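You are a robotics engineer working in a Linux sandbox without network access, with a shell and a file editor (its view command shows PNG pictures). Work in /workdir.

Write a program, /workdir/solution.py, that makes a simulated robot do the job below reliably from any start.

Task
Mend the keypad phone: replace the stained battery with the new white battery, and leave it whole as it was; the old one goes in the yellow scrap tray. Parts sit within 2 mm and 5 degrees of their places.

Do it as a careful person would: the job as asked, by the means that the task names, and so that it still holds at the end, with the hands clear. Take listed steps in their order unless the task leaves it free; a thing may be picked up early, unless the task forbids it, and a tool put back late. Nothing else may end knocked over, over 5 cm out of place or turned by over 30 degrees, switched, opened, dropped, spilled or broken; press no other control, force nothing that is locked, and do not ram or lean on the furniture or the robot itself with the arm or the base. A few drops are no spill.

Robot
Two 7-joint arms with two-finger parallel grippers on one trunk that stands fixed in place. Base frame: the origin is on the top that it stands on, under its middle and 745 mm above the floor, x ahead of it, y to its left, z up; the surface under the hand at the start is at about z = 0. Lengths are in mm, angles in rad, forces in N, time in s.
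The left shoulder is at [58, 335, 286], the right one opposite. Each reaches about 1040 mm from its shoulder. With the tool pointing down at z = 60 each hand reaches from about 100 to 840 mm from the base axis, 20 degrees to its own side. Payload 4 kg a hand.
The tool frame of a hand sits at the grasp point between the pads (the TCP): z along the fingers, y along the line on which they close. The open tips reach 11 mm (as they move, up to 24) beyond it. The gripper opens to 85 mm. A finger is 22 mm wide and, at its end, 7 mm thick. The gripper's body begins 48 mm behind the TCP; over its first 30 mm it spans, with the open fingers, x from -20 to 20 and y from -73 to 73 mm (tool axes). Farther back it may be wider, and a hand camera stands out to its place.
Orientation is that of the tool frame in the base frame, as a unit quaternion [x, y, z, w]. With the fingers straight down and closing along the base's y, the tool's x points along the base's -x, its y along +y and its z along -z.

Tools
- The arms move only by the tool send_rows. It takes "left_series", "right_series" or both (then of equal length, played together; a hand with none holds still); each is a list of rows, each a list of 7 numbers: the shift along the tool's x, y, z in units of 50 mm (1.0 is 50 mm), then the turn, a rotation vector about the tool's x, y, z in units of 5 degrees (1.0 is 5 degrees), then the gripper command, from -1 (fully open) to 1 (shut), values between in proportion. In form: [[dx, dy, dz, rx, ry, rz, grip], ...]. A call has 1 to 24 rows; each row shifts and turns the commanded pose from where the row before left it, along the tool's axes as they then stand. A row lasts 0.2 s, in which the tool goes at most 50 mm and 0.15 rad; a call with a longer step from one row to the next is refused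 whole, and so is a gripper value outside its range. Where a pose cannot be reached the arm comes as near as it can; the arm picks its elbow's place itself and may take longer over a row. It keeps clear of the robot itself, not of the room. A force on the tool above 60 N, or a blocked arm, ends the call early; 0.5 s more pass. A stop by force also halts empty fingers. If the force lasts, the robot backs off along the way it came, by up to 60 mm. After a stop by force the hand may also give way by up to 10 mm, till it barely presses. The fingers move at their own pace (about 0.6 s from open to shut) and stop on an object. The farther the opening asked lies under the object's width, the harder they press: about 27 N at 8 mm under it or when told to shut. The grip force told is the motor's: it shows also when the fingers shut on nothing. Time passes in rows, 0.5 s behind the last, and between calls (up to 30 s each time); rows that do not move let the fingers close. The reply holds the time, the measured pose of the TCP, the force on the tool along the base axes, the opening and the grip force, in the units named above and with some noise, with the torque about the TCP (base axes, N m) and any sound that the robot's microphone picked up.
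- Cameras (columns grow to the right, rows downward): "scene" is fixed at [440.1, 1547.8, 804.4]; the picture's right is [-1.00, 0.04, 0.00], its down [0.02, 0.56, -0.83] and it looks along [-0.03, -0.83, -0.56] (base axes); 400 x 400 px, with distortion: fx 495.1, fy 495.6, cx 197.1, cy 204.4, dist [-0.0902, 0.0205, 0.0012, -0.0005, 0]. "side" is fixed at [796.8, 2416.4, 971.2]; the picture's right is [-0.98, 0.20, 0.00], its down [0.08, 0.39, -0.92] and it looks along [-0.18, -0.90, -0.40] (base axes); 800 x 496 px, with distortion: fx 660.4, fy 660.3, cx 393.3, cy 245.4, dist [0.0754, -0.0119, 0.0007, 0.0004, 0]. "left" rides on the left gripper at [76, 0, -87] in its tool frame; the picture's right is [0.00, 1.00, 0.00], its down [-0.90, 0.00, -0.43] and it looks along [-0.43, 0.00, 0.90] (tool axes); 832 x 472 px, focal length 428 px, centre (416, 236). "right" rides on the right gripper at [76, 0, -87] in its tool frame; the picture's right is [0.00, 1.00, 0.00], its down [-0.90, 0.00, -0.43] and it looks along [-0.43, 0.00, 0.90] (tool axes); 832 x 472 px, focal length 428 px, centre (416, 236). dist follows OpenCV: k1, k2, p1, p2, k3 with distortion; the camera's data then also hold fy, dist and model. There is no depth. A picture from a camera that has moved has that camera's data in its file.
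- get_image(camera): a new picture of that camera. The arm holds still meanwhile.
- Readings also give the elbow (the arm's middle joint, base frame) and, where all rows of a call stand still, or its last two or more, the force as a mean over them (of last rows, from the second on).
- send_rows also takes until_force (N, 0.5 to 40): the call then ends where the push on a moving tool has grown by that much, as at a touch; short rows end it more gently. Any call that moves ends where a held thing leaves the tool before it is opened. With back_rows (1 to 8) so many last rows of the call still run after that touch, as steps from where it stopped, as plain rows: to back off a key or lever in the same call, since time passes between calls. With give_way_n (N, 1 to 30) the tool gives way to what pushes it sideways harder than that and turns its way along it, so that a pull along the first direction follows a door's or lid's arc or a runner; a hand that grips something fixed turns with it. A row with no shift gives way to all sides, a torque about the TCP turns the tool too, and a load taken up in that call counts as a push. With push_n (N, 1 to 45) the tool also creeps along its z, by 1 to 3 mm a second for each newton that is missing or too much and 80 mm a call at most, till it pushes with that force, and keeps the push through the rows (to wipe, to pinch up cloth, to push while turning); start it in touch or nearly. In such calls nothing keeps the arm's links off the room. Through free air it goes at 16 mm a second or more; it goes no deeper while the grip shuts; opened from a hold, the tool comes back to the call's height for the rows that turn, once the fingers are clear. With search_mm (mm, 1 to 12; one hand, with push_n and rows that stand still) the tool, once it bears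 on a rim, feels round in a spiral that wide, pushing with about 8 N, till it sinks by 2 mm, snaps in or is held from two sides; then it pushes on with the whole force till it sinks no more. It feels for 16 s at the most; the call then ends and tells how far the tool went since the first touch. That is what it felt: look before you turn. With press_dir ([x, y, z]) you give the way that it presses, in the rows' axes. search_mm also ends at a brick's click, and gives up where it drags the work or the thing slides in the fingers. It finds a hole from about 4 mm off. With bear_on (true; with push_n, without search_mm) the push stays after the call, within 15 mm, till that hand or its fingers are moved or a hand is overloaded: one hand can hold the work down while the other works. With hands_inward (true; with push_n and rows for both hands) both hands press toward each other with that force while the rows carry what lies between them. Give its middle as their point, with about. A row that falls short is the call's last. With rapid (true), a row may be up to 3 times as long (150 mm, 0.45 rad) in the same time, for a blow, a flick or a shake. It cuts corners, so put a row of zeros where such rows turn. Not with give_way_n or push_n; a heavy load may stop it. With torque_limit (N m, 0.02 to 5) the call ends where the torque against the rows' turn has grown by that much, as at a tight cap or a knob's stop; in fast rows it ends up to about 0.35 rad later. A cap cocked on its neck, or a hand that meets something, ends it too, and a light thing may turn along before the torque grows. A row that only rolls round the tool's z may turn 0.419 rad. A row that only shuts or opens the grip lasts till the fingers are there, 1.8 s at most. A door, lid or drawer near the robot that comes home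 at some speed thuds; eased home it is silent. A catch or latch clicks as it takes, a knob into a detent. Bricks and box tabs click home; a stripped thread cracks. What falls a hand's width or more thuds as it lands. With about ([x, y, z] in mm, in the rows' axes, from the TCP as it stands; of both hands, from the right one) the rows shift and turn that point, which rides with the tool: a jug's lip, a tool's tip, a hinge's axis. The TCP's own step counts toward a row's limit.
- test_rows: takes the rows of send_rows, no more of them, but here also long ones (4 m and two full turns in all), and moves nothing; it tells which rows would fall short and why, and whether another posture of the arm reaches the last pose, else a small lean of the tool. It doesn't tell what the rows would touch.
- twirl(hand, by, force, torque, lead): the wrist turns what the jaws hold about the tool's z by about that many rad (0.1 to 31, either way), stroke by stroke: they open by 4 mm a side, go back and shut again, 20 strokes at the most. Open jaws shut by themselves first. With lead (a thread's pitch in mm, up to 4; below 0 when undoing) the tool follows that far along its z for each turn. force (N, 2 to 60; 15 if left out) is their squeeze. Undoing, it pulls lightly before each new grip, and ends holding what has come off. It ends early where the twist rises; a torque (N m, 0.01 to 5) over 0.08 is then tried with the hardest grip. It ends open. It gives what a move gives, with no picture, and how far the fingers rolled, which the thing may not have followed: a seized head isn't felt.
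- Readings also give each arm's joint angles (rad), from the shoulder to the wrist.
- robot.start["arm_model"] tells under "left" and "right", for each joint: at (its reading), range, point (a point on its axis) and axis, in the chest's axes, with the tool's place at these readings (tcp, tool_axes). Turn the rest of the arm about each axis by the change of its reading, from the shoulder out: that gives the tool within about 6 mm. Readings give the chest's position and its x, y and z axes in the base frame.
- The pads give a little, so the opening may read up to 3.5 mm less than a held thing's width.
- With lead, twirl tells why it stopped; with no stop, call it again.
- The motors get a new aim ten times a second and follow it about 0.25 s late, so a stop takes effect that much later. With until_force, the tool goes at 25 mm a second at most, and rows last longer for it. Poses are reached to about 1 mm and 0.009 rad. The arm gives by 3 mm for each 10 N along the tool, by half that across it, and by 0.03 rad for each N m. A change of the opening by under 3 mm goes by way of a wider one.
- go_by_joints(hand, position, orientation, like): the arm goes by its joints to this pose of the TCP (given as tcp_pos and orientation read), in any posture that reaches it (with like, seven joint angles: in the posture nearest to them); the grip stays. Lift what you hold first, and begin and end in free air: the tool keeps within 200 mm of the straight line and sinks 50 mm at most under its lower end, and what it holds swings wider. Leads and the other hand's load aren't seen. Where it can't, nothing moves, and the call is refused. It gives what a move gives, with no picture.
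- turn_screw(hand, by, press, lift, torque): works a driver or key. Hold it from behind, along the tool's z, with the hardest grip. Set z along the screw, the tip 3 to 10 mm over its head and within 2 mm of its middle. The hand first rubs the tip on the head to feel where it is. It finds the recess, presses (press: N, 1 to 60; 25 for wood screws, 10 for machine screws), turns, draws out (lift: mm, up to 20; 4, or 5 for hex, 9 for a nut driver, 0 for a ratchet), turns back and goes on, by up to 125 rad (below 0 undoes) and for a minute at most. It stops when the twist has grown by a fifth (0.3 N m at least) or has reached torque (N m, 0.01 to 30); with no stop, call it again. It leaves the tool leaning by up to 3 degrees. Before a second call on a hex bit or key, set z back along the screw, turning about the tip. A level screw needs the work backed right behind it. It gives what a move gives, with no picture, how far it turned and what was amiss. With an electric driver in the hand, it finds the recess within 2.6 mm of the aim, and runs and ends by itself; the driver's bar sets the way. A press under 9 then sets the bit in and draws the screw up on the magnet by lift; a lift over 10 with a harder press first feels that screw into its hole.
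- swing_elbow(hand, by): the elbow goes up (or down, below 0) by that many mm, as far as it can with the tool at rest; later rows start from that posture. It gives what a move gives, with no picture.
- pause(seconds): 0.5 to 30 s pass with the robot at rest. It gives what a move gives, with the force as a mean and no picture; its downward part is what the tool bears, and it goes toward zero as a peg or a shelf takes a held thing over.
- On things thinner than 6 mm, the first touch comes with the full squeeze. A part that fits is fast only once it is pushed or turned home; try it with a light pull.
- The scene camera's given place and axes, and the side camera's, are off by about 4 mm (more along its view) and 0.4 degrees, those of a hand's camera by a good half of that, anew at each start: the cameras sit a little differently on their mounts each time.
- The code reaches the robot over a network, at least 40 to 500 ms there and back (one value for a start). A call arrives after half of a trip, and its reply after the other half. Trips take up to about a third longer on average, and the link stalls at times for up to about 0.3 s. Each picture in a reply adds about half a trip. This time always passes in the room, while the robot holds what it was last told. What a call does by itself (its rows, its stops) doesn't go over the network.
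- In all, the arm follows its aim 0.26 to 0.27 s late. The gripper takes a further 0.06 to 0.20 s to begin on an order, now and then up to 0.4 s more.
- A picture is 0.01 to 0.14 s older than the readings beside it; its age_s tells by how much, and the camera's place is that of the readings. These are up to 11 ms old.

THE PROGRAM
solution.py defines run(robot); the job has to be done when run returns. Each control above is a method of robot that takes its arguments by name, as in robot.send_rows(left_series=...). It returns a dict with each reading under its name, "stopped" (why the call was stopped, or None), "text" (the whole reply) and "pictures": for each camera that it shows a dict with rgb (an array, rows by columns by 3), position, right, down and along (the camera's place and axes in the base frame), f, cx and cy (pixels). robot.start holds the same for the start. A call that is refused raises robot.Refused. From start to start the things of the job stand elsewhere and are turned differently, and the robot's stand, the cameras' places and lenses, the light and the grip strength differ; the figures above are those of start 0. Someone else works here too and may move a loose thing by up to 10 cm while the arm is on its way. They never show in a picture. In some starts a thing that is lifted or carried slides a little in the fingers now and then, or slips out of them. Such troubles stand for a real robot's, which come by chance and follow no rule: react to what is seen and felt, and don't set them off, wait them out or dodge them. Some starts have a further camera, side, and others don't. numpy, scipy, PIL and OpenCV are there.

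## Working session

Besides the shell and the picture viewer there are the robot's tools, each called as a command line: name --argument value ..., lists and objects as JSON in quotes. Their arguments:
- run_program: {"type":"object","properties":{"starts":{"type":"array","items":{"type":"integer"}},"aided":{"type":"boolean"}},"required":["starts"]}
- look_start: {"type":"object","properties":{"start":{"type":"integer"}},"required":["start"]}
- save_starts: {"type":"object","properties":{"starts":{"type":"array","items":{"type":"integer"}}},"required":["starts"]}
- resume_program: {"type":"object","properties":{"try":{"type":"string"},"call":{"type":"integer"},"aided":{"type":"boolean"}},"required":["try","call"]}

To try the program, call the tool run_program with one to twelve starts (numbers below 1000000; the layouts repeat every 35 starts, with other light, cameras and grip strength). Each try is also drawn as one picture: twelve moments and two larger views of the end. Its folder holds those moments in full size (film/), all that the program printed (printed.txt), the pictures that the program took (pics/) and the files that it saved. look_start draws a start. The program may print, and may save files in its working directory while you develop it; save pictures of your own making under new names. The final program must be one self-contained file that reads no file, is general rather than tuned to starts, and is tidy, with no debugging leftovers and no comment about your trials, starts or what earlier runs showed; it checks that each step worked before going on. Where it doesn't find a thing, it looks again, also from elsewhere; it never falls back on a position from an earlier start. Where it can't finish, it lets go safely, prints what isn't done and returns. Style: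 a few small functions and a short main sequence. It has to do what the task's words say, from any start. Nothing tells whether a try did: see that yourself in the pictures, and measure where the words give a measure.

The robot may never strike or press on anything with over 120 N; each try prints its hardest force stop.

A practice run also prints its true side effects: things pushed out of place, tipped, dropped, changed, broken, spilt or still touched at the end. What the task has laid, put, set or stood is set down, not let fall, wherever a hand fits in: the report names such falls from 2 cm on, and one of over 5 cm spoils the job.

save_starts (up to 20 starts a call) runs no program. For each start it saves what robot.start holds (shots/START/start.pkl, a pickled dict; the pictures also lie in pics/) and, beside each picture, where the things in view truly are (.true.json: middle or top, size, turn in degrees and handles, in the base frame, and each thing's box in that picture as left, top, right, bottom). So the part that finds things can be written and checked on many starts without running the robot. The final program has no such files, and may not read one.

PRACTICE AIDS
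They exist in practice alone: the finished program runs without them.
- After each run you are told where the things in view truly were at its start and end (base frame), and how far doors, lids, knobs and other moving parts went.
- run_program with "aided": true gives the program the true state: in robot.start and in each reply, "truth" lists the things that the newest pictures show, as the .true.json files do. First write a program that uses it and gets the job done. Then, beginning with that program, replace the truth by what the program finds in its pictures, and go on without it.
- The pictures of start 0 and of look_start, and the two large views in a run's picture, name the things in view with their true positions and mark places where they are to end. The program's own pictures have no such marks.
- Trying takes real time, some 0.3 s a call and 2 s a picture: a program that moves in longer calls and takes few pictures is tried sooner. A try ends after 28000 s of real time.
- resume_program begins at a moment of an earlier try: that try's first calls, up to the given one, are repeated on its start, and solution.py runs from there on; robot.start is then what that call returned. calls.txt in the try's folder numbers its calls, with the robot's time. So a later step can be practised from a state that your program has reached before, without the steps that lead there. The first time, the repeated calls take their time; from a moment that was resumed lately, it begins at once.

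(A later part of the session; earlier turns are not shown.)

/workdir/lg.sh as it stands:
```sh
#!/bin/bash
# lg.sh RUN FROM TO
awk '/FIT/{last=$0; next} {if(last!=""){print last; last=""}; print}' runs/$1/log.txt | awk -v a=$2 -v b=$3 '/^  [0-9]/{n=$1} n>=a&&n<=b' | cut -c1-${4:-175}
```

run_program --starts '[21,22,23,24,26,27,28,29,30,31,1,6]' --aided true

```text
start 21: the program ran to its end; ended at 367 s after 260 calls; force stops 0; side effects: none; picture: runs/021_start21/film.png
truly, at the start (base frame, mm): white battery middle [435.0, 680.0, 16.0], turned -174.0 degrees; keypad phone middle [463.0, 520.0, 30.0], turned -135.0 degrees; red battery cover middle [463.0, 520.0, 35.0], turned -135.0 degrees; yellow scrap tray top [325.0, 396.0, 4.0], turned -135.0 degrees; battery rest middle [435.0, 680.0, 7.0], turned -174.0 degrees; iron phone holder middle [463.0, 520.0, 15.0], turned -135.0 degrees; scrap tray middle [325.0, 396.0, 14.0], turned -135.0 degrees; battery leaflet middle [642.0, 357.0, 133.0], turned -117.0 degrees
truly, at the end (base frame, mm): white battery middle [456.0, 514.0, 34.0], turned -135.0 degrees; keypad phone middle [463.0, 520.0, 30.0], turned -135.0 degrees; red battery cover middle [463.0, 520.0, 35.0], turned -135.0 degrees; stained battery middle [323.0, 394.0, 7.0], turned -143.0 degrees; yellow scrap tray top [324.0, 395.0, 4.0], turned -135.0 degrees; iron phone holder middle [463.0, 520.0, 15.0], turned -135.0 degrees; battery rest middle [435.0, 680.0, 7.0], turned -174.0 degrees; battery leaflet middle [642.0, 357.0, 133.0], turned -117.0 degrees; scrap tray middle [324.0, 395.0, 14.0], turned -135.0 degrees; small yellow plug middle [771.0, 769.0, 4.0], turned -135.0 degrees

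start 22: the program ran to its end; ended at 300 s after 190 calls; force stops 0; side effects: none; picture: runs/021_start22/film.png
truly, at the start (base frame, mm): white battery middle [582.0, 685.0, 16.0], turned -168.0 degrees; keypad phone middle [463.0, 520.0, 30.0], turned -135.0 degrees; red battery cover middle [463.0, 520.0, 35.0], turned -135.0 degrees; yellow scrap tray top [325.0, 396.0, 4.0], turned -135.0 degrees; iron phone holder middle [463.0, 520.0, 15.0], turned -135.0 degrees; battery rest middle [582.0, 685.0, 7.0], turned -168.0 degrees; scrap tray middle [325.0, 396.0, 14.0], turned -135.0 degrees; small yellow plug middle [771.0, 769.0, 4.0], turned -135.0 degrees; yellow lead middle [700.0, 877.0, 2.0]
truly, at the end (base frame, mm): white battery middle [457.0, 514.0, 34.0], turned -135.0 degrees; keypad phone middle [463.0, 520.0, 30.0], turned -135.0 degrees; red battery cover middle [463.0, 520.0, 35.0], turned -135.0 degrees; stained battery middle [324.0, 397.0, 7.0], turned -157.0 degrees; yellow scrap tray top [325.0, 396.0, 4.0], turned -135.0 degrees; iron phone holder middle [463.0, 520.0, 15.0], turned -135.0 degrees; scrap tray middle [325.0, 396.0, 14.0], turned -135.0 degrees; battery rest middle [582.0, 685.0, 7.0], turned -168.0 degrees; battery leaflet middle [711.0, 308.0, 133.0], turned -130.0 degrees; small yellow plug middle [771.0, 769.0, 4.0], turned -135.0 degrees

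start 23: the program ran to its end; ended at 365 s after 236 calls; force stops 0; side effects: none; picture: runs/021_start23/film.png
truly, at the start (base frame, mm): white battery middle [464.0, 659.0, 16.0], turned -145.0 degrees; keypad phone middle [463.0, 520.0, 30.0], turned -135.0 degrees; red battery cover middle [463.0, 520.0, 35.0], turned -135.0 degrees; yellow scrap tray top [325.0, 396.0, 4.0], turned -135.0 degrees; iron phone holder middle [463.0, 520.0, 15.0], turned -135.0 degrees; scrap tray middle [325.0, 396.0, 14.0], turned -135.0 degrees; battery rest middle [464.0, 659.0, 7.0], turned -145.0 degrees; battery leaflet middle [621.0, 270.0, 133.0], turned -136.0 degrees
truly, at the end (base frame, mm): white battery middle [457.0, 514.0, 34.0], turned -135.0 degrees; keypad phone middle [463.0, 520.0, 30.0], turned -135.0 degrees; red battery cover middle [463.0, 520.0, 35.0], turned -135.0 degrees; stained battery middle [325.0, 396.0, 7.0], turned -136.0 degrees; yellow scrap tray top [325.0, 396.0, 4.0], turned -135.0 degrees; iron phone holder middle [463.0, 520.0, 15.0], turned -135.0 degrees; battery rest middle [455.0, 674.0, 7.0], turned -165.0 degrees; scrap tray middle [325.0, 396.0, 14.0], turned -135.0 degrees; battery leaflet middle [621.0, 270.0, 133.0], turned -136.0 degrees; small yellow plug middle [771.0, 769.0, 4.0], turned -135.0 degrees

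start 24: the program ran to its end; ended at 479 s after 220 calls; force stops 0; side effects: none; picture: runs/021_start24/film.png
truly, at the start (base frame, mm): white battery middle [578.0, 630.0, 16.0], turned -125.0 degrees; keypad phone middle [463.0, 520.0, 30.0], turned -135.0 degrees; red battery cover middle [463.0, 520.0, 35.0], turned -135.0 degrees; yellow scrap tray top [325.0, 396.0, 4.0], turned -135.0 degrees; iron phone holder middle [463.0, 520.0, 15.0], turned -135.0 degrees; scrap tray middle [325.0, 396.0, 14.0], turned -135.0 degrees; battery leaflet middle [574.0, 330.0, 133.0], turned -133.0 degrees; battery rest middle [578.0, 630.0, 7.0], turned -125.0 degrees
truly, at the end (base frame, mm): white battery middle [457.0, 513.0, 34.0], turned -135.0 degrees; keypad phone middle [463.0, 520.0, 30.0], turned -135.0 degrees; red battery cover middle [463.0, 520.0, 35.0], turned -135.0 degrees; stained battery middle [326.0, 398.0, 7.0], turned -134.0 degrees; yellow scrap tray top [325.0, 396.0, 4.0], turned -135.0 degrees; iron phone holder middle [463.0, 520.0, 15.0], turned -135.0 degrees; battery leaflet middle [574.0, 330.0, 133.0], turned -133.0 degrees; battery rest middle [580.0, 630.0, 7.0], turned -126.0 degrees; scrap tray middle [325.0, 396.0, 14.0], turned -135.0 degrees; small yellow plug middle [771.0, 769.0, 4.0], turned -135.0 degrees

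start 26: the program ran to its end; ended at 451 s after 255 calls; force stops 0; side effects: none; picture: runs/021_start26/film.png
truly, at the start (base frame, mm): white battery middle [621.0, 677.0, 16.0], turned -140.0 degrees; keypad phone middle [463.0, 520.0, 30.0], turned -135.0 degrees; red battery cover middle [463.0, 520.0, 35.0], turned -135.0 degrees; yellow scrap tray top [325.0, 396.0, 4.0], turned -135.0 degrees; iron phone holder middle [463.0, 520.0, 15.0], turned -135.0 degrees; battery leaflet middle [657.0, 404.0, 133.0], turned -129.0 degrees; battery rest middle [621.0, 677.0, 7.0], turned -140.0 degrees; scrap tray middle [325.0, 396.0, 14.0], turned -135.0 degrees
truly, at the end (base frame, mm): white battery middle [457.0, 513.0, 34.0], turned -135.0 degrees; keypad phone middle [463.0, 520.0, 30.0], turned -135.0 degrees; red battery cover middle [463.0, 520.0, 35.0], turned -135.0 degrees; stained battery middle [326.0, 396.0, 7.0], turned -135.0 degrees; yellow scrap tray top [325.0, 396.0, 4.0], turned -135.0 degrees; iron phone holder middle [463.0, 520.0, 15.0], turned -135.0 degrees; battery leaflet middle [657.0, 404.0, 133.0], turned -129.0 degrees; scrap tray middle [325.0, 396.0, 14.0], turned -135.0 degrees; battery rest middle [621.0, 677.0, 7.0], turned -140.0 degrees; small yellow plug middle [771.0, 769.0, 4.0], turned -135.0 degrees

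start 27: the program ran to its end; ended at 420 s after 220 calls; force stops 0; side effects: none; picture: runs/021_start27/film.png
truly, at the start (base frame, mm): white battery middle [598.0, 628.0, 16.0], turned -148.0 degrees; keypad phone middle [463.0, 520.0, 30.0], turned -135.0 degrees; red battery cover middle [463.0, 520.0, 35.0], turned -135.0 degrees; yellow scrap tray top [325.0, 396.0, 4.0], turned -135.0 degrees; iron phone holder middle [463.0, 520.0, 15.0], turned -135.0 degrees; scrap tray middle [325.0, 396.0, 14.0], turned -135.0 degrees; battery leaflet middle [693.0, 444.0, 133.0], turned -144.0 degrees; battery rest middle [598.0, 628.0, 7.0], turned -148.0 degrees
truly, at the end (base frame, mm): white battery middle [457.0, 513.0, 34.0], turned -135.0 degrees; keypad phone middle [463.0, 520.0, 30.0], turned -135.0 degrees; red battery cover middle [463.0, 520.0, 35.0], turned -135.0 degrees; stained battery middle [324.0, 395.0, 7.0], turned -147.0 degrees; iron phone holder middle [463.0, 520.0, 15.0], turned -135.0 degrees; battery rest middle [598.0, 628.0, 7.0], turned -148.0 degrees; scrap tray middle [324.0, 395.0, 14.0], turned -136.0 degrees; battery leaflet middle [693.0, 444.0, 133.0], turned -144.0 degrees; small yellow plug middle [771.0, 769.0, 4.0], turned -135.0 degrees

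start 28: the program ran to its end; ended at 509 s after 264 calls; force stops 0; side effects: none; picture: runs/021_start28/film.png
truly, at the start (base frame, mm): white battery middle [444.0, 664.0, 16.0], turned -137.0 degrees; keypad phone middle [463.0, 520.0, 30.0], turned -135.0 degrees; red battery cover middle [463.0, 520.0, 35.0], turned -135.0 degrees; yellow scrap tray top [325.0, 396.0, 4.0], turned -135.0 degrees; iron phone holder middle [463.0, 520.0, 15.0], turned -135.0 degrees; battery rest middle [444.0, 664.0, 7.0], turned -137.0 degrees; battery leaflet middle [650.0, 366.0, 133.0], turned -121.0 degrees; scrap tray middle [325.0, 396.0, 14.0], turned -135.0 degrees; small yellow plug middle [771.0, 769.0, 4.0], turned -135.0 degrees; yellow lead middle [700.0, 877.0, 2.0]
truly, at the end (base frame, mm): white battery middle [457.0, 513.0, 34.0], turned -135.0 degrees; keypad phone middle [463.0, 520.0, 30.0], turned -135.0 degrees; red battery cover middle [463.0, 520.0, 35.0], turned -135.0 degrees; stained battery middle [325.0, 397.0, 7.0], turned -134.0 degrees; yellow scrap tray top [325.0, 396.0, 4.0], turned -135.0 degrees; iron phone holder middle [463.0, 520.0, 15.0], turned -135.0 degrees; battery rest middle [443.0, 664.0, 7.0], turned -137.0 degrees; scrap tray middle [325.0, 396.0, 14.0], turned -135.0 degrees; battery leaflet middle [650.0, 366.0, 133.0], turned -121.0 degrees; small yellow plug middle [771.0, 769.0, 4.0], turned -135.0 degrees

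start 29: the program ran to its end; ended at 484 s after 305 calls; force stops 0; side effects: none; picture: runs/021_start29/film.png
truly, at the start (base frame, mm): white battery middle [569.0, 706.0, 16.0], turned -121.0 degrees; keypad phone middle [463.0, 520.0, 30.0], turned -135.0 degrees; red battery cover middle [463.0, 520.0, 35.0], turned -135.0 degrees; yellow scrap tray top [325.0, 396.0, 4.0], turned -135.0 degrees; iron phone holder middle [463.0, 520.0, 15.0], turned -135.0 degrees; battery rest middle [569.0, 706.0, 7.0], turned -121.0 degrees; scrap tray middle [325.0, 396.0, 14.0], turned -135.0 degrees; battery leaflet middle [636.0, 297.0, 133.0], turned -148.0 degrees; small yellow plug middle [771.0, 769.0, 4.0], turned -135.0 degrees; yellow lead middle [700.0, 877.0, 2.0]
truly, at the end (base frame, mm): white battery middle [457.0, 514.0, 34.0], turned -135.0 degrees; keypad phone middle [463.0, 520.0, 30.0], turned -135.0 degrees; red battery cover middle [463.0, 520.0, 35.0], turned -135.0 degrees; stained battery middle [324.0, 398.0, 7.0], turned -135.0 degrees; yellow scrap tray top [325.0, 396.0, 4.0], turned -135.0 degrees; iron phone holder middle [463.0, 520.0, 15.0], turned -135.0 degrees; scrap tray middle [325.0, 396.0, 14.0], turned -135.0 degrees; battery rest middle [569.0, 707.0, 7.0], turned -121.0 degrees; battery leaflet middle [636.0, 297.0, 133.0], turned -148.0 degrees; small yellow plug middle [771.0, 769.0, 4.0], turned -135.0 degrees

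start 30: the program ran to its end; ended at 338 s after 224 calls; force stops 0; side effects: none; picture: runs/021_start30/film.png
truly, at the start (base frame, mm): white battery middle [670.0, 610.0, 16.0], turned -139.0 degrees; keypad phone middle [463.0, 520.0, 30.0], turned -135.0 degrees; red battery cover middle [463.0, 520.0, 35.0], turned -135.0 degrees; yellow scrap tray top [325.0, 396.0, 4.0], turned -135.0 degrees; iron phone holder middle [463.0, 520.0, 15.0], turned -135.0 degrees; battery rest middle [670.0, 610.0, 7.0], turned -139.0 degrees; scrap tray middle [325.0, 396.0, 14.0], turned -135.0 degrees; battery leaflet middle [613.0, 298.0, 133.0], turned -132.0 degrees
truly, at the end (base frame, mm): white battery middle [457.0, 513.0, 34.0], turned -135.0 degrees; keypad phone middle [463.0, 520.0, 30.0], turned -135.0 degrees; red battery cover middle [463.0, 520.0, 35.0], turned -135.0 degrees; stained battery middle [326.0, 397.0, 7.0], turned -137.0 degrees; yellow scrap tray top [325.0, 396.0, 4.0], turned -135.0 degrees; iron phone holder middle [463.0, 520.0, 15.0], turned -135.0 degrees; scrap tray middle [325.0, 396.0, 14.0], turned -135.0 degrees; battery leaflet middle [613.0, 298.0, 133.0], turned -132.0 degrees; battery rest middle [670.0, 610.0, 7.0], turned -139.0 degrees; small yellow plug middle [771.0, 769.0, 4.0], turned -135.0 degrees

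start 31: the program ran to its end; ended at 267 s after 182 calls; force stops 0; side effects: none; picture: runs/021_start31/film.png
truly, at the start (base frame, mm): white battery middle [560.0, 652.0, 16.0], turned -130.0 degrees; keypad phone middle [463.0, 520.0, 30.0], turned -135.0 degrees; red battery cover middle [463.0, 520.0, 35.0], turned -135.0 degrees; yellow scrap tray top [325.0, 396.0, 4.0], turned -135.0 degrees; iron phone holder middle [463.0, 520.0, 15.0], turned -135.0 degrees; battery rest middle [560.0, 652.0, 7.0], turned -130.0 degrees; battery leaflet middle [669.0, 415.0, 133.0], turned -122.0 degrees; scrap tray middle [325.0, 396.0, 14.0], turned -135.0 degrees
truly, at the end (base frame, mm): white battery middle [457.0, 513.0, 34.0], turned -135.0 degrees; keypad phone middle [463.0, 520.0, 30.0], turned -135.0 degrees; red battery cover middle [463.0, 520.0, 35.0], turned -135.0 degrees; stained battery middle [338.0, 408.0, 7.0], turned -136.0 degrees; yellow scrap tray top [326.0, 396.0, 4.0], turned -135.0 degrees; iron phone holder middle [463.0, 520.0, 15.0], turned -135.0 degrees; battery rest middle [560.0, 652.0, 7.0], turned -130.0 degrees; battery leaflet middle [669.0, 415.0, 133.0], turned -122.0 degrees; scrap tray middle [326.0, 396.0, 14.0], turned -135.0 degrees; small yellow plug middle [771.0, 769.0, 4.0], turned -135.0 degrees

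start 1: the program ran to its end; ended at 492 s after 155 calls; force stops 0; side effects: none; picture: runs/021_start1/film.png
truly, at the start (base frame, mm): white battery middle [773.0, -441.0, 16.0], turned 132.0 degrees; keypad phone middle [625.0, -428.0, 30.0], turned 135.0 degrees; red battery cover middle [625.0, -428.0, 35.0], turned 135.0 degrees; yellow scrap tray top [502.0, -290.0, 4.0], turned 135.0 degrees; battery leaflet middle [452.0, -606.0, 133.0], turned 119.0 degrees; scrap tray middle [502.0, -290.0, 14.0], turned 135.0 degrees; iron phone holder middle [625.0, -428.0, 15.0], turned 135.0 degrees
truly, at the end (base frame, mm): white battery middle [773.0, -441.0, 16.0], turned 132.0 degrees; keypad phone middle [625.0, -428.0, 30.0], turned 135.0 degrees; red battery cover middle [678.0, -315.0, 4.0], turned 135.0 degrees; stained battery middle [563.0, -346.0, 11.0], turned -35.0 degrees; yellow scrap tray top [501.0, -290.0, 4.0], turned 135.0 degrees; iron phone holder middle [625.0, -428.0, 15.0], turned 135.0 degrees; battery rest middle [773.0, -441.0, 7.0], turned 132.0 degrees; battery leaflet middle [452.0, -606.0, 133.0], turned 119.0 degrees; scrap tray middle [501.0, -290.0, 14.0], turned 135.0 degrees
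stopped: could not find the stained battery; not done: put the stained battery in the tray, fit the white battery, snap the cover on

start 6: the program ran to its end; ended at 466 s after 279 calls; force stops 0; side effects: none; picture: runs/021_start6/film.png
truly, at the start (base frame, mm): white battery middle [813.0, -454.0, 16.0], turned 125.0 degrees; keypad phone middle [626.0, -428.0, 30.0], turned 135.0 degrees; red battery cover middle [626.0, -428.0, 35.0], turned 135.0 degrees; yellow scrap tray top [502.0, -290.0, 4.0], turned 135.0 degrees; battery leaflet middle [457.0, -624.0, 133.0], turned 115.0 degrees; scrap tray middle [502.0, -290.0, 14.0], turned 135.0 degrees; iron phone holder middle [626.0, -428.0, 15.0], turned 135.0 degrees
truly, at the end (base frame, mm): white battery middle [620.0, -421.0, 34.0], turned 135.0 degrees; keypad phone middle [626.0, -428.0, 30.0], turned 135.0 degrees; red battery cover middle [626.0, -428.0, 35.0], turned 135.0 degrees; stained battery middle [503.0, -290.0, 7.0], turned -128.0 degrees; yellow scrap tray top [502.0, -290.0, 4.0], turned 135.0 degrees; iron phone holder middle [626.0, -428.0, 15.0], turned 135.0 degrees; scrap tray middle [502.0, -290.0, 14.0], turned 135.0 degrees; battery rest middle [813.0, -454.0, 7.0], turned 125.0 degrees; battery leaflet middle [457.0, -624.0, 133.0], turned 115.0 degrees; small yellow plug middle [875.0, -736.0, 4.0], turned 135.0 degrees
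```

```bash
cd /workdir && python3 scan.py 021; ./lg.sh 021_start1 55 160 170 | grep -v "^ *[0-9]* t.*travel<find"
```

```text
1 | 42:DROP-c 43:AGAIN 52:AGAIN | 91:DROP-s 92:AGAIN 96:UPSIDEDOWN-s 98:AGAIN 110:UPSIDEDOWN-s 117:AGAIN 122:UPSIDEDOWN-s 129:AGAIN 153:stopped: could not find the stained battery; not done: put the stained battery in the tray [155]
6 | 42:DROP-c 43:AGAIN | 78:DROP-s 79:AGAIN 85:AGAIN 107:AGAIN | 135:DROP-w 136:AGAIN 145:AGAIN 156:TOUCH-pick 157:TOUCH-pick 173:LOST 174:AGAIN 193:in-w | 216:DROP-c 217:AGAIN 230:TOUCH-pick 231:TOUCH-pick 239:TOUCH-pick 240:TOUCH-pick 244:DRAG 248:AGAIN 259:TOUCH-pick 269:in-c | [279]
21 | 41:DROP-c 42:AGAIN | 80:DROP-s 81:AGAIN 87:AGAIN | 125:DROP-w 126:AGAIN 145:in-w | 170:DROP-c 171:AGAIN 182:TOUCH-pick 183:TOUCH-pick 191:TOUCH-pick 192:TOUCH-pick 196:DRAG 200:AGAIN 211:TOUCH-pick 212:TOUCH-pick 220:TOUCH-pick 221:TOUCH-pick 225:DRAG 229:AGAIN 250:in-c | [260]
22 | 41:DROP-c 42:AGAIN | 77:DROP-s 78:AGAIN 84:AGAIN | 120:DROP-w 121:AGAIN 139:in-w | 160:DROP-c 161:AGAIN 180:in-c | [190]
23 | 42:DROP-c 43:AGAIN | 78:DROP-s 79:AGAIN 85:AGAIN | 123:DROP-w 124:AGAIN 133:TOUCH-pick 134:TOUCH-pick 142:TOUCH-pick 143:TOUCH-pick 147:DRAG 151:AGAIN 172:in-w | 193:DROP-c 194:AGAIN 205:TOUCH-pick 206:TOUCH-pick 214:TOUCH-pick 226:in-c(slid [-0.9, 1.3, 0.0, -4.2, -0.1, -0.1]) | [236]
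24 | 42:DROP-c 43:AGAIN | 78:DROP-s 79:AGAIN 85:AGAIN 95:AGAIN | 141:DROP-w 142:AGAIN 163:in-w | 184:DROP-c 185:AGAIN 205:in-c 210:in-c | [220]
26 | 41:DROP-c 42:AGAIN | 77:DROP-s 78:AGAIN 86:AGAIN 98:AGAIN 109:AGAIN 120:AGAIN 131:AGAIN | 168:DROP-w 169:AGAIN 185:LOST 186:AGAIN 205:in-w | 226:DROP-c 227:AGAIN 245:in-c | [255]
27 | 41:DROP-c 42:AGAIN 53:TOUCH-pick | 80:DROP-s 81:AGAIN 87:AGAIN | 123:DROP-w 124:AGAIN 142:in-w 150:NOTSEATED 151:AGAIN 169:in-w | 190:DROP-c 191:AGAIN 210:in-c | [220]
28 | 41:DROP-c 42:AGAIN 51:AGAIN | 87:DROP-s 88:AGAIN 94:AGAIN | 130:DROP-w 131:AGAIN 142:TOUCH-pick 143:TOUCH-pick 151:TOUCH-pick 152:TOUCH-pick 156:DRAG 160:AGAIN 171:TOUCH-pick 172:TOUCH-pick 180:TOUCH-pick 181:TOUCH-pick 185:DRAG 189:AGAIN 208:in-w | 232:DROP-c 233:AGAIN 254:in-c | [264]
29 | 42:DROP-c 43:AGAIN | 79:DROP-s 80:AGAIN 86:AGAIN | 124:DROP-w 125:AGAIN 143:in-w | 167:DROP-c 168:AGAIN 179:TOUCH-pick 180:TOUCH-pick 188:TOUCH-pick 189:TOUCH-pick 193:DRAG 197:AGAIN 208:TOUCH-pick 228:LOST 231:DRAG 235:AGAIN 246:TOUCH-pick 247:TOUCH-pick 255:TOUCH-pick 256:TOUCH-pick 260:DRAG 264:AGAIN 275:TOUCH-pick 276:TOUCH-pick 284:TOUCH-pick 288:TOUCH-pick 295:in-c(slid [-0.7, 1.9, -0.9, -0.0, 0.4, 0.2]) | [305]
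30 | 43:DROP-c 44:AGAIN 55:AGAIN | 91:DROP-s 92:AGAIN 98:AGAIN 108:AGAIN | 144:DROP-w 145:AGAIN 168:in-w(slid [-0.8, 0.6, 2.2, 0.0, 0.5, 0.5]) 173:in-w | 194:DROP-c 195:AGAIN 214:in-c(slid [0.2, -0.5, 0.0, 2.8, -0.0, 0.2]) | [224]
31 | 41:DROP-c 42:AGAIN 53:TOUCH-pick | 79:DROP-s 80:AGAIN | 103:DROP-w 104:AGAIN 123:in-w | 149:DROP-c 150:AGAIN 172:in-c | [182]
  56 LOOK find<find_again 
     FIT cover [54, 56] free4 match 1.00 [693.02 -363.17 6.29 0.00 0.00 -41.56] TRUE [693.0, -363.0, 4.0] 138.0 0
     FOUND cover [693.02 -363.17 6.29 0.00 0.00 -41.56] TRUE [693.0, -363.0, 4.0] 138.0 0
  57 t128.0 open_to<pick n1 667.9 -347.8 171.2 -0.1 -2.7 44.6 f 1 gap 60.5 
  58 t131.3 travel<close_in<pick n12 691.5 -365.4 170.6 0.2 0.1 -41.5 f 1 gap 60.5 
  59 t132.8 travel<close_in<pick n3 693.3 -364.7 72.4 0.1 0.0 -41.4 f 1 gap 60.5 
  60 LOOK close_in<pick 
     FIT cover [60] free4 match 1.00 [692.77 -362.89 6.35 0.00 0.00 -41.53] TRUE [693.0, -363.0, 4.0] 138.0 0
  61 t135.9 feel<close_in<pick n8 692.0 -364.1 38.1 0.3 -0.0 -41.4 f 0 gap 60.5 
  62 LOOK close_in<pick 
     FIT cover [60, 62] free4 match 1.00 [692.79 -362.86 6.48 0.00 0.00 -41.55] TRUE [693.0, -363.0, 4.0] 138.0 0
  63 t138.7 feel<close_in<pick n6 692.5 -364.5 23.0 0.1 0.0 -41.4 f 2 gap 60.5 
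  64 t139.8 feel<settle<close_in<pick n1 694.1 -364.1 23.6 -0.2 0.3 -41.8 f 0 gap 60.5 
  65 t140.9 feel<settle<close_in<pick n1 692.5 -363.2 23.1 -0.2 -0.1 -41.6 f 1 gap 60.5 
  66 LOOK close_in<pick 
     FIT cover [66] free4 match 1.00 [692.68 -362.98 6.60 0.00 0.00 -41.57] TRUE [693.0, -363.0, 4.0] 138.0 0
  67 t142.8 open_to<lift<pick n1 692.5 -363.2 22.6 -0.1 0.1 -41.6 f 1 gap 46.0 
  68 t144.4 feel<lift<pick n4 692.3 -362.7 29.4 -0.1 0.1 -41.6 f 1 gap 46.0 
  69 t146.1 lift<pick n4 692.6 -363.3 71.7 -0.1 0.1 -41.6 f 1 gap 46.0 
  70 t147.6 travel<bring<lay<lay_cover_aside n3 679.1 -317.7 71.5 -0.2 -0.2 -45.0 f 1 gap 46.0 
  71 t150.3 feel<set_down<lay<lay_cover_aside n9 678.4 -315.1 29.7 -0.3 0.0 -45.0 f 0 gap 46.0 
  72 t152.7 feel<set_down<lay<lay_cover_aside n10 678.5 -315.4 22.7 -0.3 0.0 -45.0 f 1 gap 46.0 ['stopped in row 8 TOUCH']
  73 t154.2 open_to<let_go<set_down<lay<lay_cover_aside n1 678.5 -315.3 22.6 -0.3 0.0 -45.0 f 2 gap 58.5 
  74 t155.7 let_go<set_down<lay<lay_cover_aside n3 677.6 -315.1 62.6 -0.3 0.0 -45.0 f 1 gap 58.5 
  75 LOOK locate<lay_cover_aside 
     FIT cover [75] free4 match 1.00 [678.32 -315.49 6.33 0.00 0.00 -44.97] TRUE [678.0, -315.0, 4.0] 135.0 0
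done: take the cover off
  76 t157.7 open_to<pick n1 677.8 -315.1 62.4 -0.3 0.0 -45.0 f 1 gap 48.4 
  77 t159.0 travel<close_in<pick n2 678.7 -314.9 104.8 -0.3 0.0 -45.0 f 0 gap 48.4 
  78 t160.7 travel<close_in<pick n4 619.8 -420.7 104.1 0.0 0.0 -45.0 f 1 gap 48.4 
  79 LOOK close_in<pick 
     FIT stained battery [79] free4 match 1.00 [619.06 -421.91 36.01 0.00 0.00 -45.02] TRUE [619.0, -422.0, 34.0] 135.0 0
  80 t164.1 feel<close_in<pick n9 618.3 -423.3 69.5 0.0 0.0 -45.0 f 0 gap 48.4 
  81 LOOK close_in<pick 
     FIT stained battery [79, 81] free4 match 1.00 [619.06 -421.97 36.15 0.00 0.00 -45.00] TRUE [619.0, -422.0, 34.0] 135.0 0
  82 t166.9 feel<close_in<pick n6 618.6 -421.6 53.4 0.0 0.0 -45.0 f 1 gap 48.4 
  83 t168.0 feel<settle<close_in<pick n1 618.9 -422.9 54.9 0.0 0.0 -45.0 f 0 gap 48.4 
  84 t169.1 feel<settle<close_in<pick n1 618.8 -421.2 53.7 0.0 -0.1 -45.0 f 0 gap 48.4 
  85 t170.2 feel<settle<close_in<pick n1 618.8 -421.4 53.7 0.0 0.0 -45.0 f 1 gap 48.4 
  86 LOOK close_in<pick 
     FIT stained battery [86] free4 match 1.00 [618.77 -421.77 36.02 0.00 0.00 -44.99] TRUE [619.0, -422.0, 34.0] 135.0 0
  87 t172.3 open_to<lift<pick n1 618.8 -421.6 54.8 0.0 0.0 -45.0 f 2 gap 33.9 
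  88 t174.0 feel<lift<pick n4 620.1 -422.4 62.1 0.0 -0.1 -45.2 f 1 gap 33.9 
  89 t175.1 lift<pick n1 619.2 -422.1 72.9 0.0 -0.1 -45.2 f 1 gap 33.9 
  91 t179.0 open_to<over_tray<scrap_old n1 514.1 -303.7 70.9 0.2 0.1 -45.0 f 0 gap 22.0 
     DROPPED stained battery 5 9
  94 LOOK find<find_again<scrap_old 
  96 LOOK find<find_again<scrap_old 
     FIT stained battery [94, 96] free3 match 0.87 [561.58 -345.10 16.94 -12.73 17.20 144.73] TRUE [563.0, -346.0, 11.0] -35.0 162
     FOUND stained battery [563.74 -345.00 11.34 167.27 17.20 144.73] TRUE [563.0, -346.0, 11.0] -35.0 162
  97 LOOK locate<scrap_old 
     FIT tray [97] free4 match 1.00 [501.53 -290.29 26.78 0.00 0.00 134.93] TRUE [501.0, -290.0, 14.0] 135.0 0
  99 LOOK find<find_again 
  101 LOOK find<find_again 
     FIT stained battery [99, 101] free6 match 0.24 [379.81 -183.58 5.20 10.65 -1.49 143.36] TRUE [563.0, -346.0, 11.0] -35.0 162
  103 LOOK find<find_again 
     FIT stained battery [99, 101] free6 match 0.24 [379.81 -183.58 5.20 10.65 -1.49 143.36] TRUE [563.0, -346.0, 11.0] -35.0 162
  106 LOOK find<find_again 
     FIT stained battery [101, 103, 106] free3 match 0.85 [561.45 -344.67 19.02 -15.24 14.44 143.88] TRUE [563.0, -346.0, 11.0] -35.0 162
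  108 LOOK find<find_again 
     FIT stained battery [103, 106] free6 match 0.21 [481.73 -93.72 1.53 -0.01 5.34 -45.11] TRUE [563.0, -346.0, 11.0] -35.0 162
  110 LOOK find<find_again 
     FIT stained battery [106, 108, 110] free3 match 0.87 [561.18 -344.67 20.38 -18.01 11.95 143.83] TRUE [563.0, -346.0, 11.0] -35.0 162
     FOUND stained battery [563.22 -343.85 14.79 161.98 11.92 143.75] TRUE [563.0, -346.0, 11.0] -35.0 162
  111 t259.9 open_to<pick n1 498.9 -217.0 323.1 0.4 -19.7 3.6 f 1 gap 48.0 
  112 t264.6 travel<close_in<pick n19 539.8 -355.8 320.9 -18.2 11.7 144.0 f 1 gap 48.0 
  113 t266.9 travel<close_in<pick n7 535.7 -354.1 82.8 -18.3 11.6 143.8 f 1 gap 48.0 
  114 LOOK close_in<pick 
     FIT stained battery [114] free6 match 1.00 [575.13 -350.02 5.78 -2.52 5.57 149.39] TRUE [563.0, -346.0, 11.0] -35.0 162
  115 t271.2 feel<close_in<pick n13 571.1 -350.2 38.2 -2.6 5.2 149.4 f 1 gap 48.0 
  116 LOOK close_in<pick 
     FIT stained battery [114, 116] free6 match 0.74 [564.16 -346.64 13.02 1.13 14.65 145.69] TRUE [563.0, -346.0, 11.0] -35.0 162
  120 LOOK find<find_again 
  122 LOOK find<find_again 
     FIT stained battery [120, 122] free3 match 0.93 [562.18 -345.04 12.36 2.69 18.93 144.95] TRUE [563.0, -346.0, 11.0] -35.0 162
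     FOUND stained battery [563.56 -346.34 6.66 -177.31 18.93 144.96] TRUE [563.0, -346.0, 11.0] -35.0 162
  123 t288.8 open_to<pick n1 572.1 -351.1 170.1 0.1 -2.8 44.3 f 0 gap 48.0 
  124 t292.7 travel<close_in<pick n15 546.6 -330.1 170.8 2.7 19.0 145.0 f 0 gap 48.0 
  125 t294.2 travel<close_in<pick n3 546.5 -329.0 78.7 2.7 18.9 144.8 f 2 gap 48.0 
  126 LOOK close_in<pick 
     FIT stained battery [126] free6 match 0.65 [563.13 -345.75 10.93 2.38 24.20 145.39] TRUE [563.0, -346.0, 11.0] -35.0 162
  127 t297.9 feel<close_in<pick n9 553.6 -336.1 40.7 2.3 23.2 145.7 f 1 gap 48.0 
  128 LOOK close_in<pick 
     FIT stained battery [126, 128] free6 match 0.57 [562.97 -345.58 11.67 2.55 22.18 145.55] TRUE [563.0, -346.0, 11.0] -35.0 162
  132 LOOK find<find_again 
  134 LOOK find<find_again 
     FIT stained battery [132, 134] free6 match 0.21 [410.71 -241.63 -2.90 2.55 4.51 -47.00] TRUE [563.0, -346.0, 11.0] -35.0 162
  136 LOOK find<find_again 
     FIT stained battery [132, 134, 136] free6 match 0.48 [579.13 -314.08 8.96 17.09 15.99 144.21] TRUE [563.0, -346.0, 11.0] -35.0 162
  139 LOOK find<find_again 
     FIT stained battery [134, 136, 139] free6 match 0.38 [579.31 -314.06 9.11 18.59 14.39 143.92] TRUE [563.0, -346.0, 11.0] -35.0 162
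  141 LOOK find<find_again 
     FIT stained battery [139, 141] free6 match 0.14 [404.51 -378.69 40.85 -9.35 -4.11 112.16] TRUE [563.0, -346.0, 11.0] -35.0 162
  143 LOOK find<find_again 
     FIT stained battery [139, 141] free6 match 0.14 [404.51 -378.69 40.85 -9.35 -4.11 112.16] TRUE [563.0, -346.0, 11.0] -35.0 162
  145 LOOK find<find_again 
     FIT stained battery [141, 145] free6 match 0.55 [410.02 -388.69 29.67 -35.22 62.53 71.41] TRUE [563.0, -346.0, 11.0] -35.0 162
  147 LOOK find<find_again 
     FIT stained battery [145, 147] free6 match 0.26 [484.72 -458.80 3.08 11.90 36.41 33.30] TRUE [563.0, -346.0, 11.0] -35.0 162
  149 LOOK find<find_again 
     FIT stained battery [145, 147, 149] free6 match 0.26 [473.62 -427.65 40.12 2.33 -16.58 28.19] TRUE [563.0, -346.0, 11.0] -35.0 162
  151 LOOK find<find_again 
     FIT stained battery [147, 149] free6 match 0.24 [482.18 -438.77 35.77 -6.58 12.06 28.69] TRUE [563.0, -346.0, 11.0] -35.0 162
  153 LOOK find<find_again 
     FIT stained battery [151, 153] free6 match 0.24 [716.20 -434.25 14.16 -8.83 34.54 -141.18] TRUE [563.0, -346.0, 11.0] -35.0 162
stopped: could not find the stained battery; not done: put the stained battery in the tray, fit the white battery, snap the cover on
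  154 t490.1 withdraw n1 682.1 -427.6 320.7 0.1 -20.0 -0.1 f 1 gap 48.0 
  155 t491.6 open_to<withdraw n1 682.0 -427.6 320.6 0.1 -20.0 -0.1 f 0 gap 85.0 
```

View /workdir/runs/021_start1/film.png

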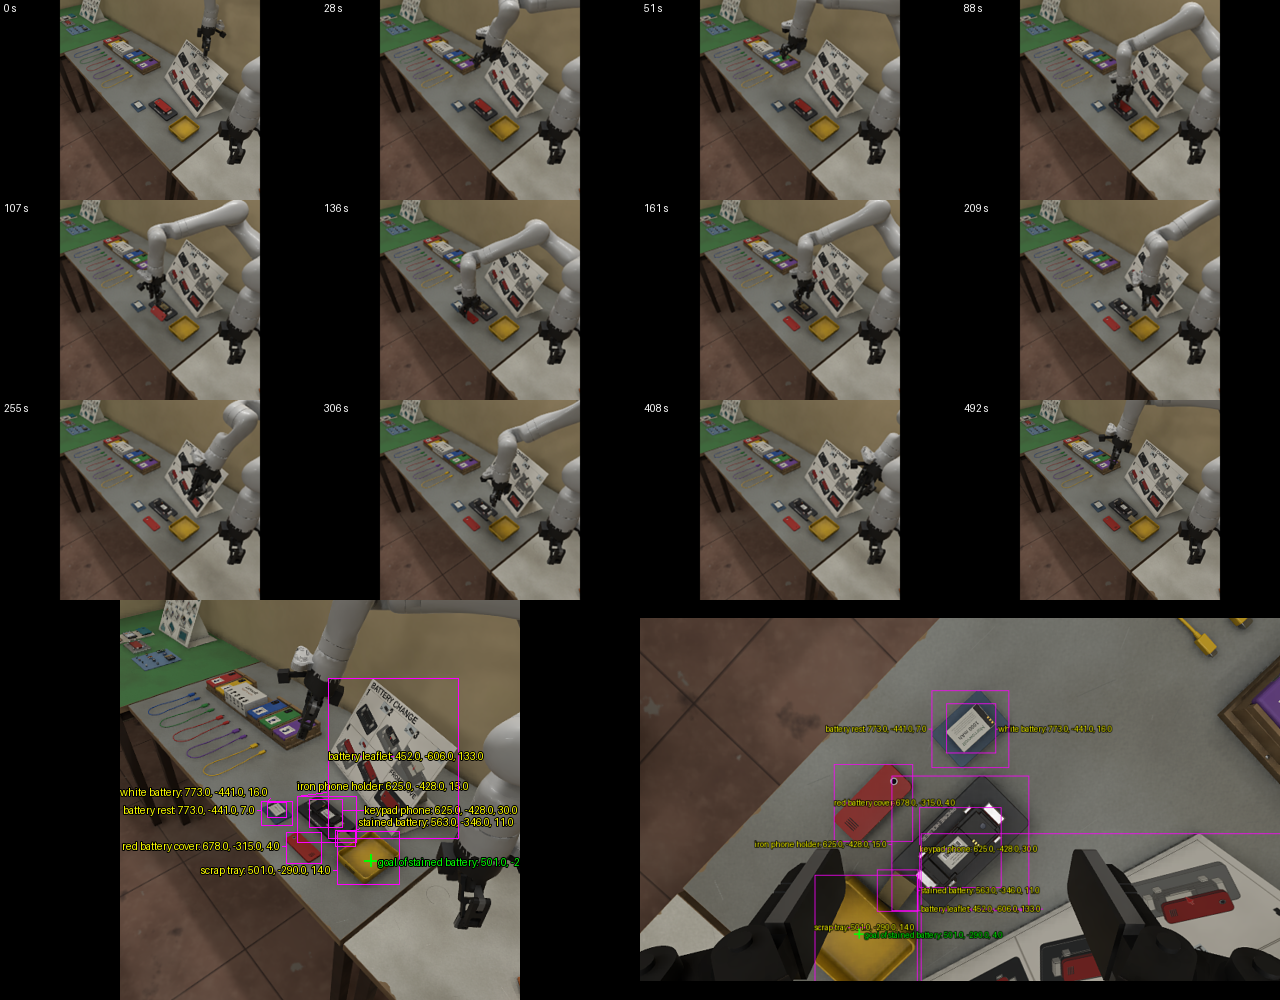

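```bash
cd /workdir && grep -c DROPPED runs/021_*/log.txt | awk -F: '{s+=$2} END {print s}'; ./lg.sh 021_start26 77 150 170 | grep -v "^ *[0-9]* t.*travel<find"; ./lg.sh 021_start24 84 112 170 | grep -v "^ *[0-9]* t.*travel<find"
```

```text
46
  77 t131.8 open_to<over_tray<scrap_old n1 339.4 407.5 72.0 0.4 -0.4 44.7 f 1 gap 21.8 
     DROPPED stained battery 5 9
  80 LOOK find<find_again<scrap_old 
  82 LOOK find<find_again<scrap_old 
     FIT stained battery [80, 82] free6 match 0.48 [380.81 448.15 25.18 -2.75 -19.84 45.74] TRUE [381.0, 449.0, 17.0] -135.0 34
  84 LOOK find<find_again<scrap_old 
     FIT stained battery [80, 82, 84] free6 match 1.00 [382.50 449.71 17.53 -0.56 33.50 44.66] TRUE [381.0, 449.0, 17.0] -135.0 34
     FOUND stained battery [382.50 449.71 17.53 -0.56 33.50 44.66] TRUE [381.0, 449.0, 17.0] -135.0 34
  85 LOOK locate<scrap_old 
     FIT tray [85] free6 match 0.91 [325.00 395.46 27.13 0.22 -0.36 44.70] TRUE [325.0, 396.0, 14.0] -135.0 0
  87 LOOK find<find_again 
  89 LOOK find<find_again 
     FIT stained battery [87, 89] free6 match 0.14 [380.80 447.62 13.75 -1.70 -12.72 45.29] TRUE [381.0, 449.0, 17.0] -135.0 34
  91 LOOK find<find_again 
     FIT stained battery [87, 89, 91] free6 match 1.00 [382.61 449.51 18.30 -1.08 33.34 44.42] TRUE [381.0, 449.0, 17.0] -135.0 34
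     FOUND stained battery [382.61 449.51 18.30 -1.08 33.34 44.42] TRUE [381.0, 449.0, 17.0] -135.0 34
  92 t204.7 open_to<pick n1 340.3 408.7 168.9 0.0 -2.5 14.7 f 1 gap 47.6 
  93 t207.1 travel<close_in<pick n9 408.3 478.0 168.6 -0.9 33.5 44.6 f 1 gap 47.6 
  94 t208.4 travel<close_in<pick n3 408.8 478.3 73.0 -1.0 33.6 44.5 f 1 gap 47.6 
  95 LOOK close_in<pick 
     FIT stained battery [95] free6 match 0.93 [381.51 449.15 17.31 -0.27 38.88 44.85] TRUE [381.0, 449.0, 17.0] -135.0 34
  96 t211.2 feel<close_in<pick n9 395.8 464.2 41.1 -0.2 38.9 45.1 f 1 gap 47.6 
  97 LOOK close_in<pick 
     FIT stained battery [95, 97] free6 match 0.55 [381.92 449.53 17.71 -0.29 39.25 45.03] TRUE [381.0, 449.0, 17.0] -135.0 34
  100 LOOK find<find_again 
  102 LOOK find<find_again 
     FIT stained battery [100, 102] free6 match 1.00 [382.34 449.41 18.98 -2.34 33.84 44.42] TRUE [381.0, 449.0, 17.0] -135.0 34
     FOUND stained battery [382.34 449.41 18.98 -2.34 33.84 44.42] TRUE [381.0, 449.0, 17.0] -135.0 34
  103 t225.6 open_to<pick n1 397.4 465.2 170.4 0.1 -2.7 66.7 f 1 gap 47.6 
  104 t227.9 travel<close_in<pick n8 407.7 479.2 169.3 -2.3 33.8 44.6 f 1 gap 47.6 
  105 t229.1 travel<close_in<pick n3 407.4 477.9 74.9 -2.2 34.0 44.6 f 1 gap 48.1 
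  106 LOOK close_in<pick 
     FIT stained battery [106] free6 match 0.93 [381.88 449.23 17.52 -0.36 41.09 44.83] TRUE [381.0, 449.0, 17.0] -135.0 34
  107 t231.9 feel<close_in<pick n9 398.4 465.2 41.2 -0.7 41.1 44.4 f 0 gap 47.2 
  108 LOOK close_in<pick 
     FIT stained battery [106, 108] free6 match 0.48 [381.46 448.85 17.14 -0.23 40.99 44.49] TRUE [381.0, 449.0, 17.0] -135.0 34
  111 LOOK find<find_again 
  113 LOOK find<find_again 
     FIT stained battery [111, 113] free6 match 1.00 [382.13 449.81 18.86 -2.75 33.70 44.49] TRUE [381.0, 449.0, 17.0] -135.0 34
     FOUND stained battery [382.13 449.81 18.86 -2.75 33.70 44.49] TRUE [381.0, 449.0, 17.0] -135.0 34
  114 t245.5 open_to<pick n1 398.4 465.5 169.5 0.3 -2.8 67.0 f 1 gap 47.2 
  115 t247.8 travel<close_in<pick n8 406.5 478.3 169.8 -2.5 33.7 44.6 f 1 gap 47.2 
  116 t249.0 travel<close_in<pick n3 406.3 477.1 74.0 -2.4 33.9 44.7 f 1 gap 47.2 
  117 LOOK close_in<pick 
     FIT stained battery [117] free6 match 0.93 [382.14 449.44 17.79 -0.30 40.60 44.93] TRUE [381.0, 449.0, 17.0] -135.0 34
  118 t251.9 feel<close_in<pick n9 397.1 463.4 41.9 -0.1 40.5 45.2 f 0 gap 47.2 
  119 LOOK close_in<pick 
     FIT stained battery [117, 119] free6 match 0.50 [381.60 448.93 17.28 -0.10 40.51 44.67] TRUE [381.0, 449.0, 17.0] -135.0 34
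  122 LOOK find<find_again 
  124 LOOK find<find_again 
     FIT stained battery [122, 124] free6 match 1.00 [382.13 449.55 18.85 -2.38 34.32 44.59] TRUE [381.0, 449.0, 17.0] -135.0 34
     FOUND stained battery [382.13 449.55 18.85 -2.38 34.32 44.59] TRUE [381.0, 449.0, 17.0] -135.0 34
  125 t267.4 open_to<pick n1 396.9 464.8 169.8 0.1 -2.7 66.5 f 1 gap 47.2 
  126 t269.6 travel<close_in<pick n8 406.7 479.4 169.9 -2.4 34.4 44.6 f 1 gap 47.2 
  127 t271.2 travel<close_in<pick n3 406.3 478.9 74.5 -2.3 34.6 44.6 f 1 gap 47.2 
  128 LOOK close_in<pick 
     FIT stained battery [128] free6 match 0.93 [381.69 448.90 17.56 0.11 39.01 44.73] TRUE [381.0, 449.0, 17.0] -135.0 34
  129 t274.0 feel<close_in<pick n9 394.3 464.0 42.1 0.2 39.2 44.8 f 1 gap 47.2 
  130 LOOK close_in<pick 
     FIT stained battery [128, 130] free6 match 0.64 [381.08 448.25 19.82 -0.02 31.31 44.83] TRUE [381.0, 449.0, 17.0] -135.0 34
  133 LOOK find<find_again 
  135 LOOK find<find_again 
     FIT stained battery [133, 135] free6 match 1.00 [382.11 449.61 18.66 -3.53 33.81 44.48] TRUE [381.0, 449.0, 17.0] -135.0 34
     FOUND stained battery [382.11 449.61 18.66 -3.53 33.81 44.48] TRUE [381.0, 449.0, 17.0] -135.0 34
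  136 t293.3 open_to<pick n1 394.4 464.8 169.8 0.2 -2.9 66.7 f 1 gap 47.2 
  137 t295.6 travel<close_in<pick n8 405.3 480.2 170.2 -3.7 34.1 44.2 f 1 gap 47.2 
  138 t296.8 travel<close_in<pick n3 406.3 480.0 74.7 -3.6 34.3 44.2 f 0 gap 47.2 
  139 LOOK close_in<pick 
     FIT stained battery [139] free6 match 0.93 [381.87 449.08 17.86 -0.28 38.92 44.95] TRUE [381.0, 449.0, 17.0] -135.0 34
  140 t299.7 feel<close_in<pick n9 395.6 464.2 42.9 -0.2 39.0 44.8 f 1 gap 47.2 
  141 LOOK close_in<pick 
     FIT stained battery [139, 141] free6 match 0.74 [382.17 449.37 20.76 0.80 29.36 44.33] TRUE [381.0, 449.0, 17.0] -135.0 34
  142 t302.1 feel<close_in<pick n6 388.5 456.4 36.5 0.5 29.6 44.2 f 1 gap 47.2 
  143 t302.9 feel<settle<close_in<pick n1 388.3 455.6 37.0 0.9 29.2 44.4 f 1 gap 47.2 
  144 LOOK close_in<pick 
     FIT stained battery [144] free6 match 0.95 [380.73 448.15 18.87 -0.36 33.02 44.77] TRUE [381.0, 449.0, 17.0] -135.0 34
  145 t304.5 open_to<lift<pick n1 388.4 455.6 36.9 0.9 29.2 44.4 f 1 gap 34.0 
  146 t305.9 feel<lift<pick n4 388.7 455.3 43.8 0.9 29.2 44.4 f 2 gap 34.0 
  147 t307.2 lift<pick n3 388.4 454.0 70.0 0.9 29.2 44.4 f 1 gap 34.0 
  148 t308.8 travel<bring<over_tray<scrap_old n5 325.0 395.9 73.2 -0.0 -0.1 44.4 f 1 gap 34.0 
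  149 LOOK over_tray<scrap_old 
     FIT tray [149] free3 match 1.00 [324.98 395.25 27.13 0.00 0.00 44.83] TRUE [325.0, 396.0, 14.0] -135.0 0
  150 t311.4 feel<set_down<scrap_old n9 324.8 395.5 35.6 0.0 0.1 44.4 f 0 gap 34.0 
  84 LOOK locate<scrap_old 
     FIT tray [84] free4 match 1.00 [325.27 396.81 28.52 0.00 0.00 45.22] TRUE [325.0, 396.0, 14.0] -135.0 0
  86 LOOK find<find_again 
  88 LOOK find<find_again 
     FIT stained battery [86, 88] free6 match 0.50 [382.40 451.11 22.28 -33.01 -9.32 45.69] TRUE [386.0, 450.0, 11.0] -135.0 18
     FOUND stained battery [384.39 450.10 17.53 -14.92 -9.14 46.21] TRUE [386.0, 450.0, 11.0] -135.0 18
  89 t193.2 open_to<pick n1 355.7 422.7 169.8 0.3 -2.8 62.2 f 1 gap 48.0 
  90 t195.2 travel<close_in<pick n5 365.0 455.5 169.9 -14.7 -8.8 46.0 f 1 gap 48.0 
  91 t196.8 travel<close_in<pick n3 364.7 455.6 82.6 -14.7 -8.8 46.1 f 0 gap 48.0 
  92 LOOK close_in<pick 
     FIT stained battery [92] free6 match 1.00 [385.00 448.14 13.65 10.10 -8.59 41.40] TRUE [386.0, 450.0, 11.0] -135.0 18
  93 t200.7 feel<close_in<pick n11 384.9 442.2 43.9 10.1 -8.3 41.5 f 1 gap 48.0 
  94 LOOK close_in<pick 
     FIT stained battery [92, 94] free6 match 0.55 [384.54 448.44 13.47 2.76 -10.96 45.51] TRUE [386.0, 450.0, 11.0] -135.0 18
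  97 LOOK find<find_again 
  99 LOOK find<find_again 
     FIT stained battery [97, 99] free6 match 0.27 [337.08 242.90 3.68 -7.04 -12.26 -139.55] TRUE [386.0, 450.0, 11.0] -135.0 18
  101 LOOK find<find_again 
     FIT stained battery [97, 99, 101] free6 match 0.71 [384.25 450.24 18.70 -18.12 -5.70 48.27] TRUE [386.0, 450.0, 11.0] -135.0 18
  104 LOOK find<find_again 
     FIT stained battery [99, 101, 104] free6 match 0.60 [383.79 451.43 26.92 -27.95 12.34 45.14] TRUE [386.0, 450.0, 11.0] -135.0 18
     FOUND stained battery [383.93 449.11 15.51 0.00 0.00 44.81] TRUE [386.0, 450.0, 11.0] -135.0 18
  105 t270.8 open_to<pick n1 328.5 423.8 321.2 -0.1 -19.9 18.4 f 1 gap 48.0 
  106 t273.1 travel<close_in<pick n6 384.7 449.7 320.1 0.0 0.1 44.8 f 1 gap 48.0 
  107 t275.5 travel<close_in<pick n7 383.6 449.8 84.3 0.1 0.1 44.8 f 1 gap 48.0 
  108 LOOK close_in<pick 
     FIT stained battery [108] free6 match 0.76 [383.48 448.16 12.57 -1.21 -8.42 45.24] TRUE [386.0, 450.0, 11.0] -135.0 18
  109 t278.9 feel<close_in<pick n9 379.3 446.1 44.4 -1.1 -8.4 45.1 f 0 gap 48.0 
  110 LOOK close_in<pick 
     FIT stained battery [108, 110] free6 match 0.71 [384.23 448.83 13.52 -0.20 -11.83 45.08] TRUE [386.0, 450.0, 11.0] -135.0 18
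  111 t281.9 feel<close_in<pick n6 381.2 447.2 31.4 -0.2 -11.9 44.9 f 1 gap 48.0 
  112 t283.0 feel<settle<close_in<pick n1 382.0 445.6 31.6 -0.2 -11.9 44.9 f 1 gap 48.0 
```

```bash
cd /workdir && cat src/y_resume.py; sed -n 86,96p runs/021_start1/calls.txt | cut -c1-150; grep -n "CAL\|SPOT\|FIT tray\|FIT white" runs/021_start1/log.txt | head
```

```text
def run(robot):
    job = Job.__new__(Job)
    st = dict(robot.start)
    job.arm = Arm.__new__(Arm); a = job.arm
    a.robot, a.hand, a.shoulder = robot, 'left', np.array([58., 335, 286])
    a.mount, a.opening, a.heard, a.readings = motion(.82, 2.16, -.02, *np.radians([.06, -.21, .08])), 48, [], {}
    a.read(robot.pause(seconds=.5)); a.aim = a.pose
    job.holder = motion(463.01, 519.91, 13.92, yaw=np.radians(44.76))
    job.cover_seat = np.linalg.inv(job.holder) @ motion(463.05, 520.01, 39.06, yaw=np.radians(44.77))
    job.table = .92
    job.cover = job.spot = motion(345.87, 575.56, 7.92, yaw=np.radians(44.76))
    job.tray = motion(325.24, 396.39, 28, yaw=np.radians(44.75))
    job.rest = motion(466.43, 668.15, 19.66, yaw=np.radians(58))
    job.new = motion(448, 612, 9, yaw=np.radians(29))
    job.transfer(NEW, job.new, job.fit_new)
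    job.transfer(COVER, job.cover, job.fit_cover)
    job.withdraw()
86 170.6 s get_image
87 172.3 s send_rows
88 174.0 s send_rows
89 175.1 s send_rows
90 177.6 s send_rows
91 179.0 s send_rows
92 180.7 s send_rows
93 181.8 s send_rows
94 182.2 s get_image
95 185.7 s send_rows
96 186.1 s get_image
22:     CAL [1.34 0.77 -2.97 0.07 0.07 -0.20] ['[625.54 -428.53 37.85 0.00 0.00 -44.98]', '[625.47 -428.45 12.66 0.00 0.00 -44.99]']
33:     SPOT [679.19 -315.31 6.66 0.00 0.00 -44.99] [-42. 118.]
34:     FIT tray [26, 28] free4 match 0.98 [501.51 -290.24 26.74 0.00 0.00 134.99] TRUE [502.0, -290.0, 14.0] 135.0 0
35:     FIT tray [26, 28] free4 match 0.98 [501.51 -290.24 26.74 0.00 0.00 134.99] TRUE [502.0, -290.0, 14.0] 135.0 0
36:     FIT white battery [22, 24, 26] free4 match 1.00 [773.40 -441.79 18.19 0.00 0.00 -47.78] TRUE [773.0, -441.0, 16.0] 132.0 0
37:     FIT white battery [22, 24, 26] free4 match 1.00 [773.40 -441.79 18.19 0.00 0.00 -47.79] TRUE [773.0, -441.0, 16.0] 132.0 0
144:     FIT tray [97] free4 match 1.00 [501.53 -290.29 26.78 0.00 0.00 134.93] TRUE [501.0, -290.0, 14.0] 135.0 0
```

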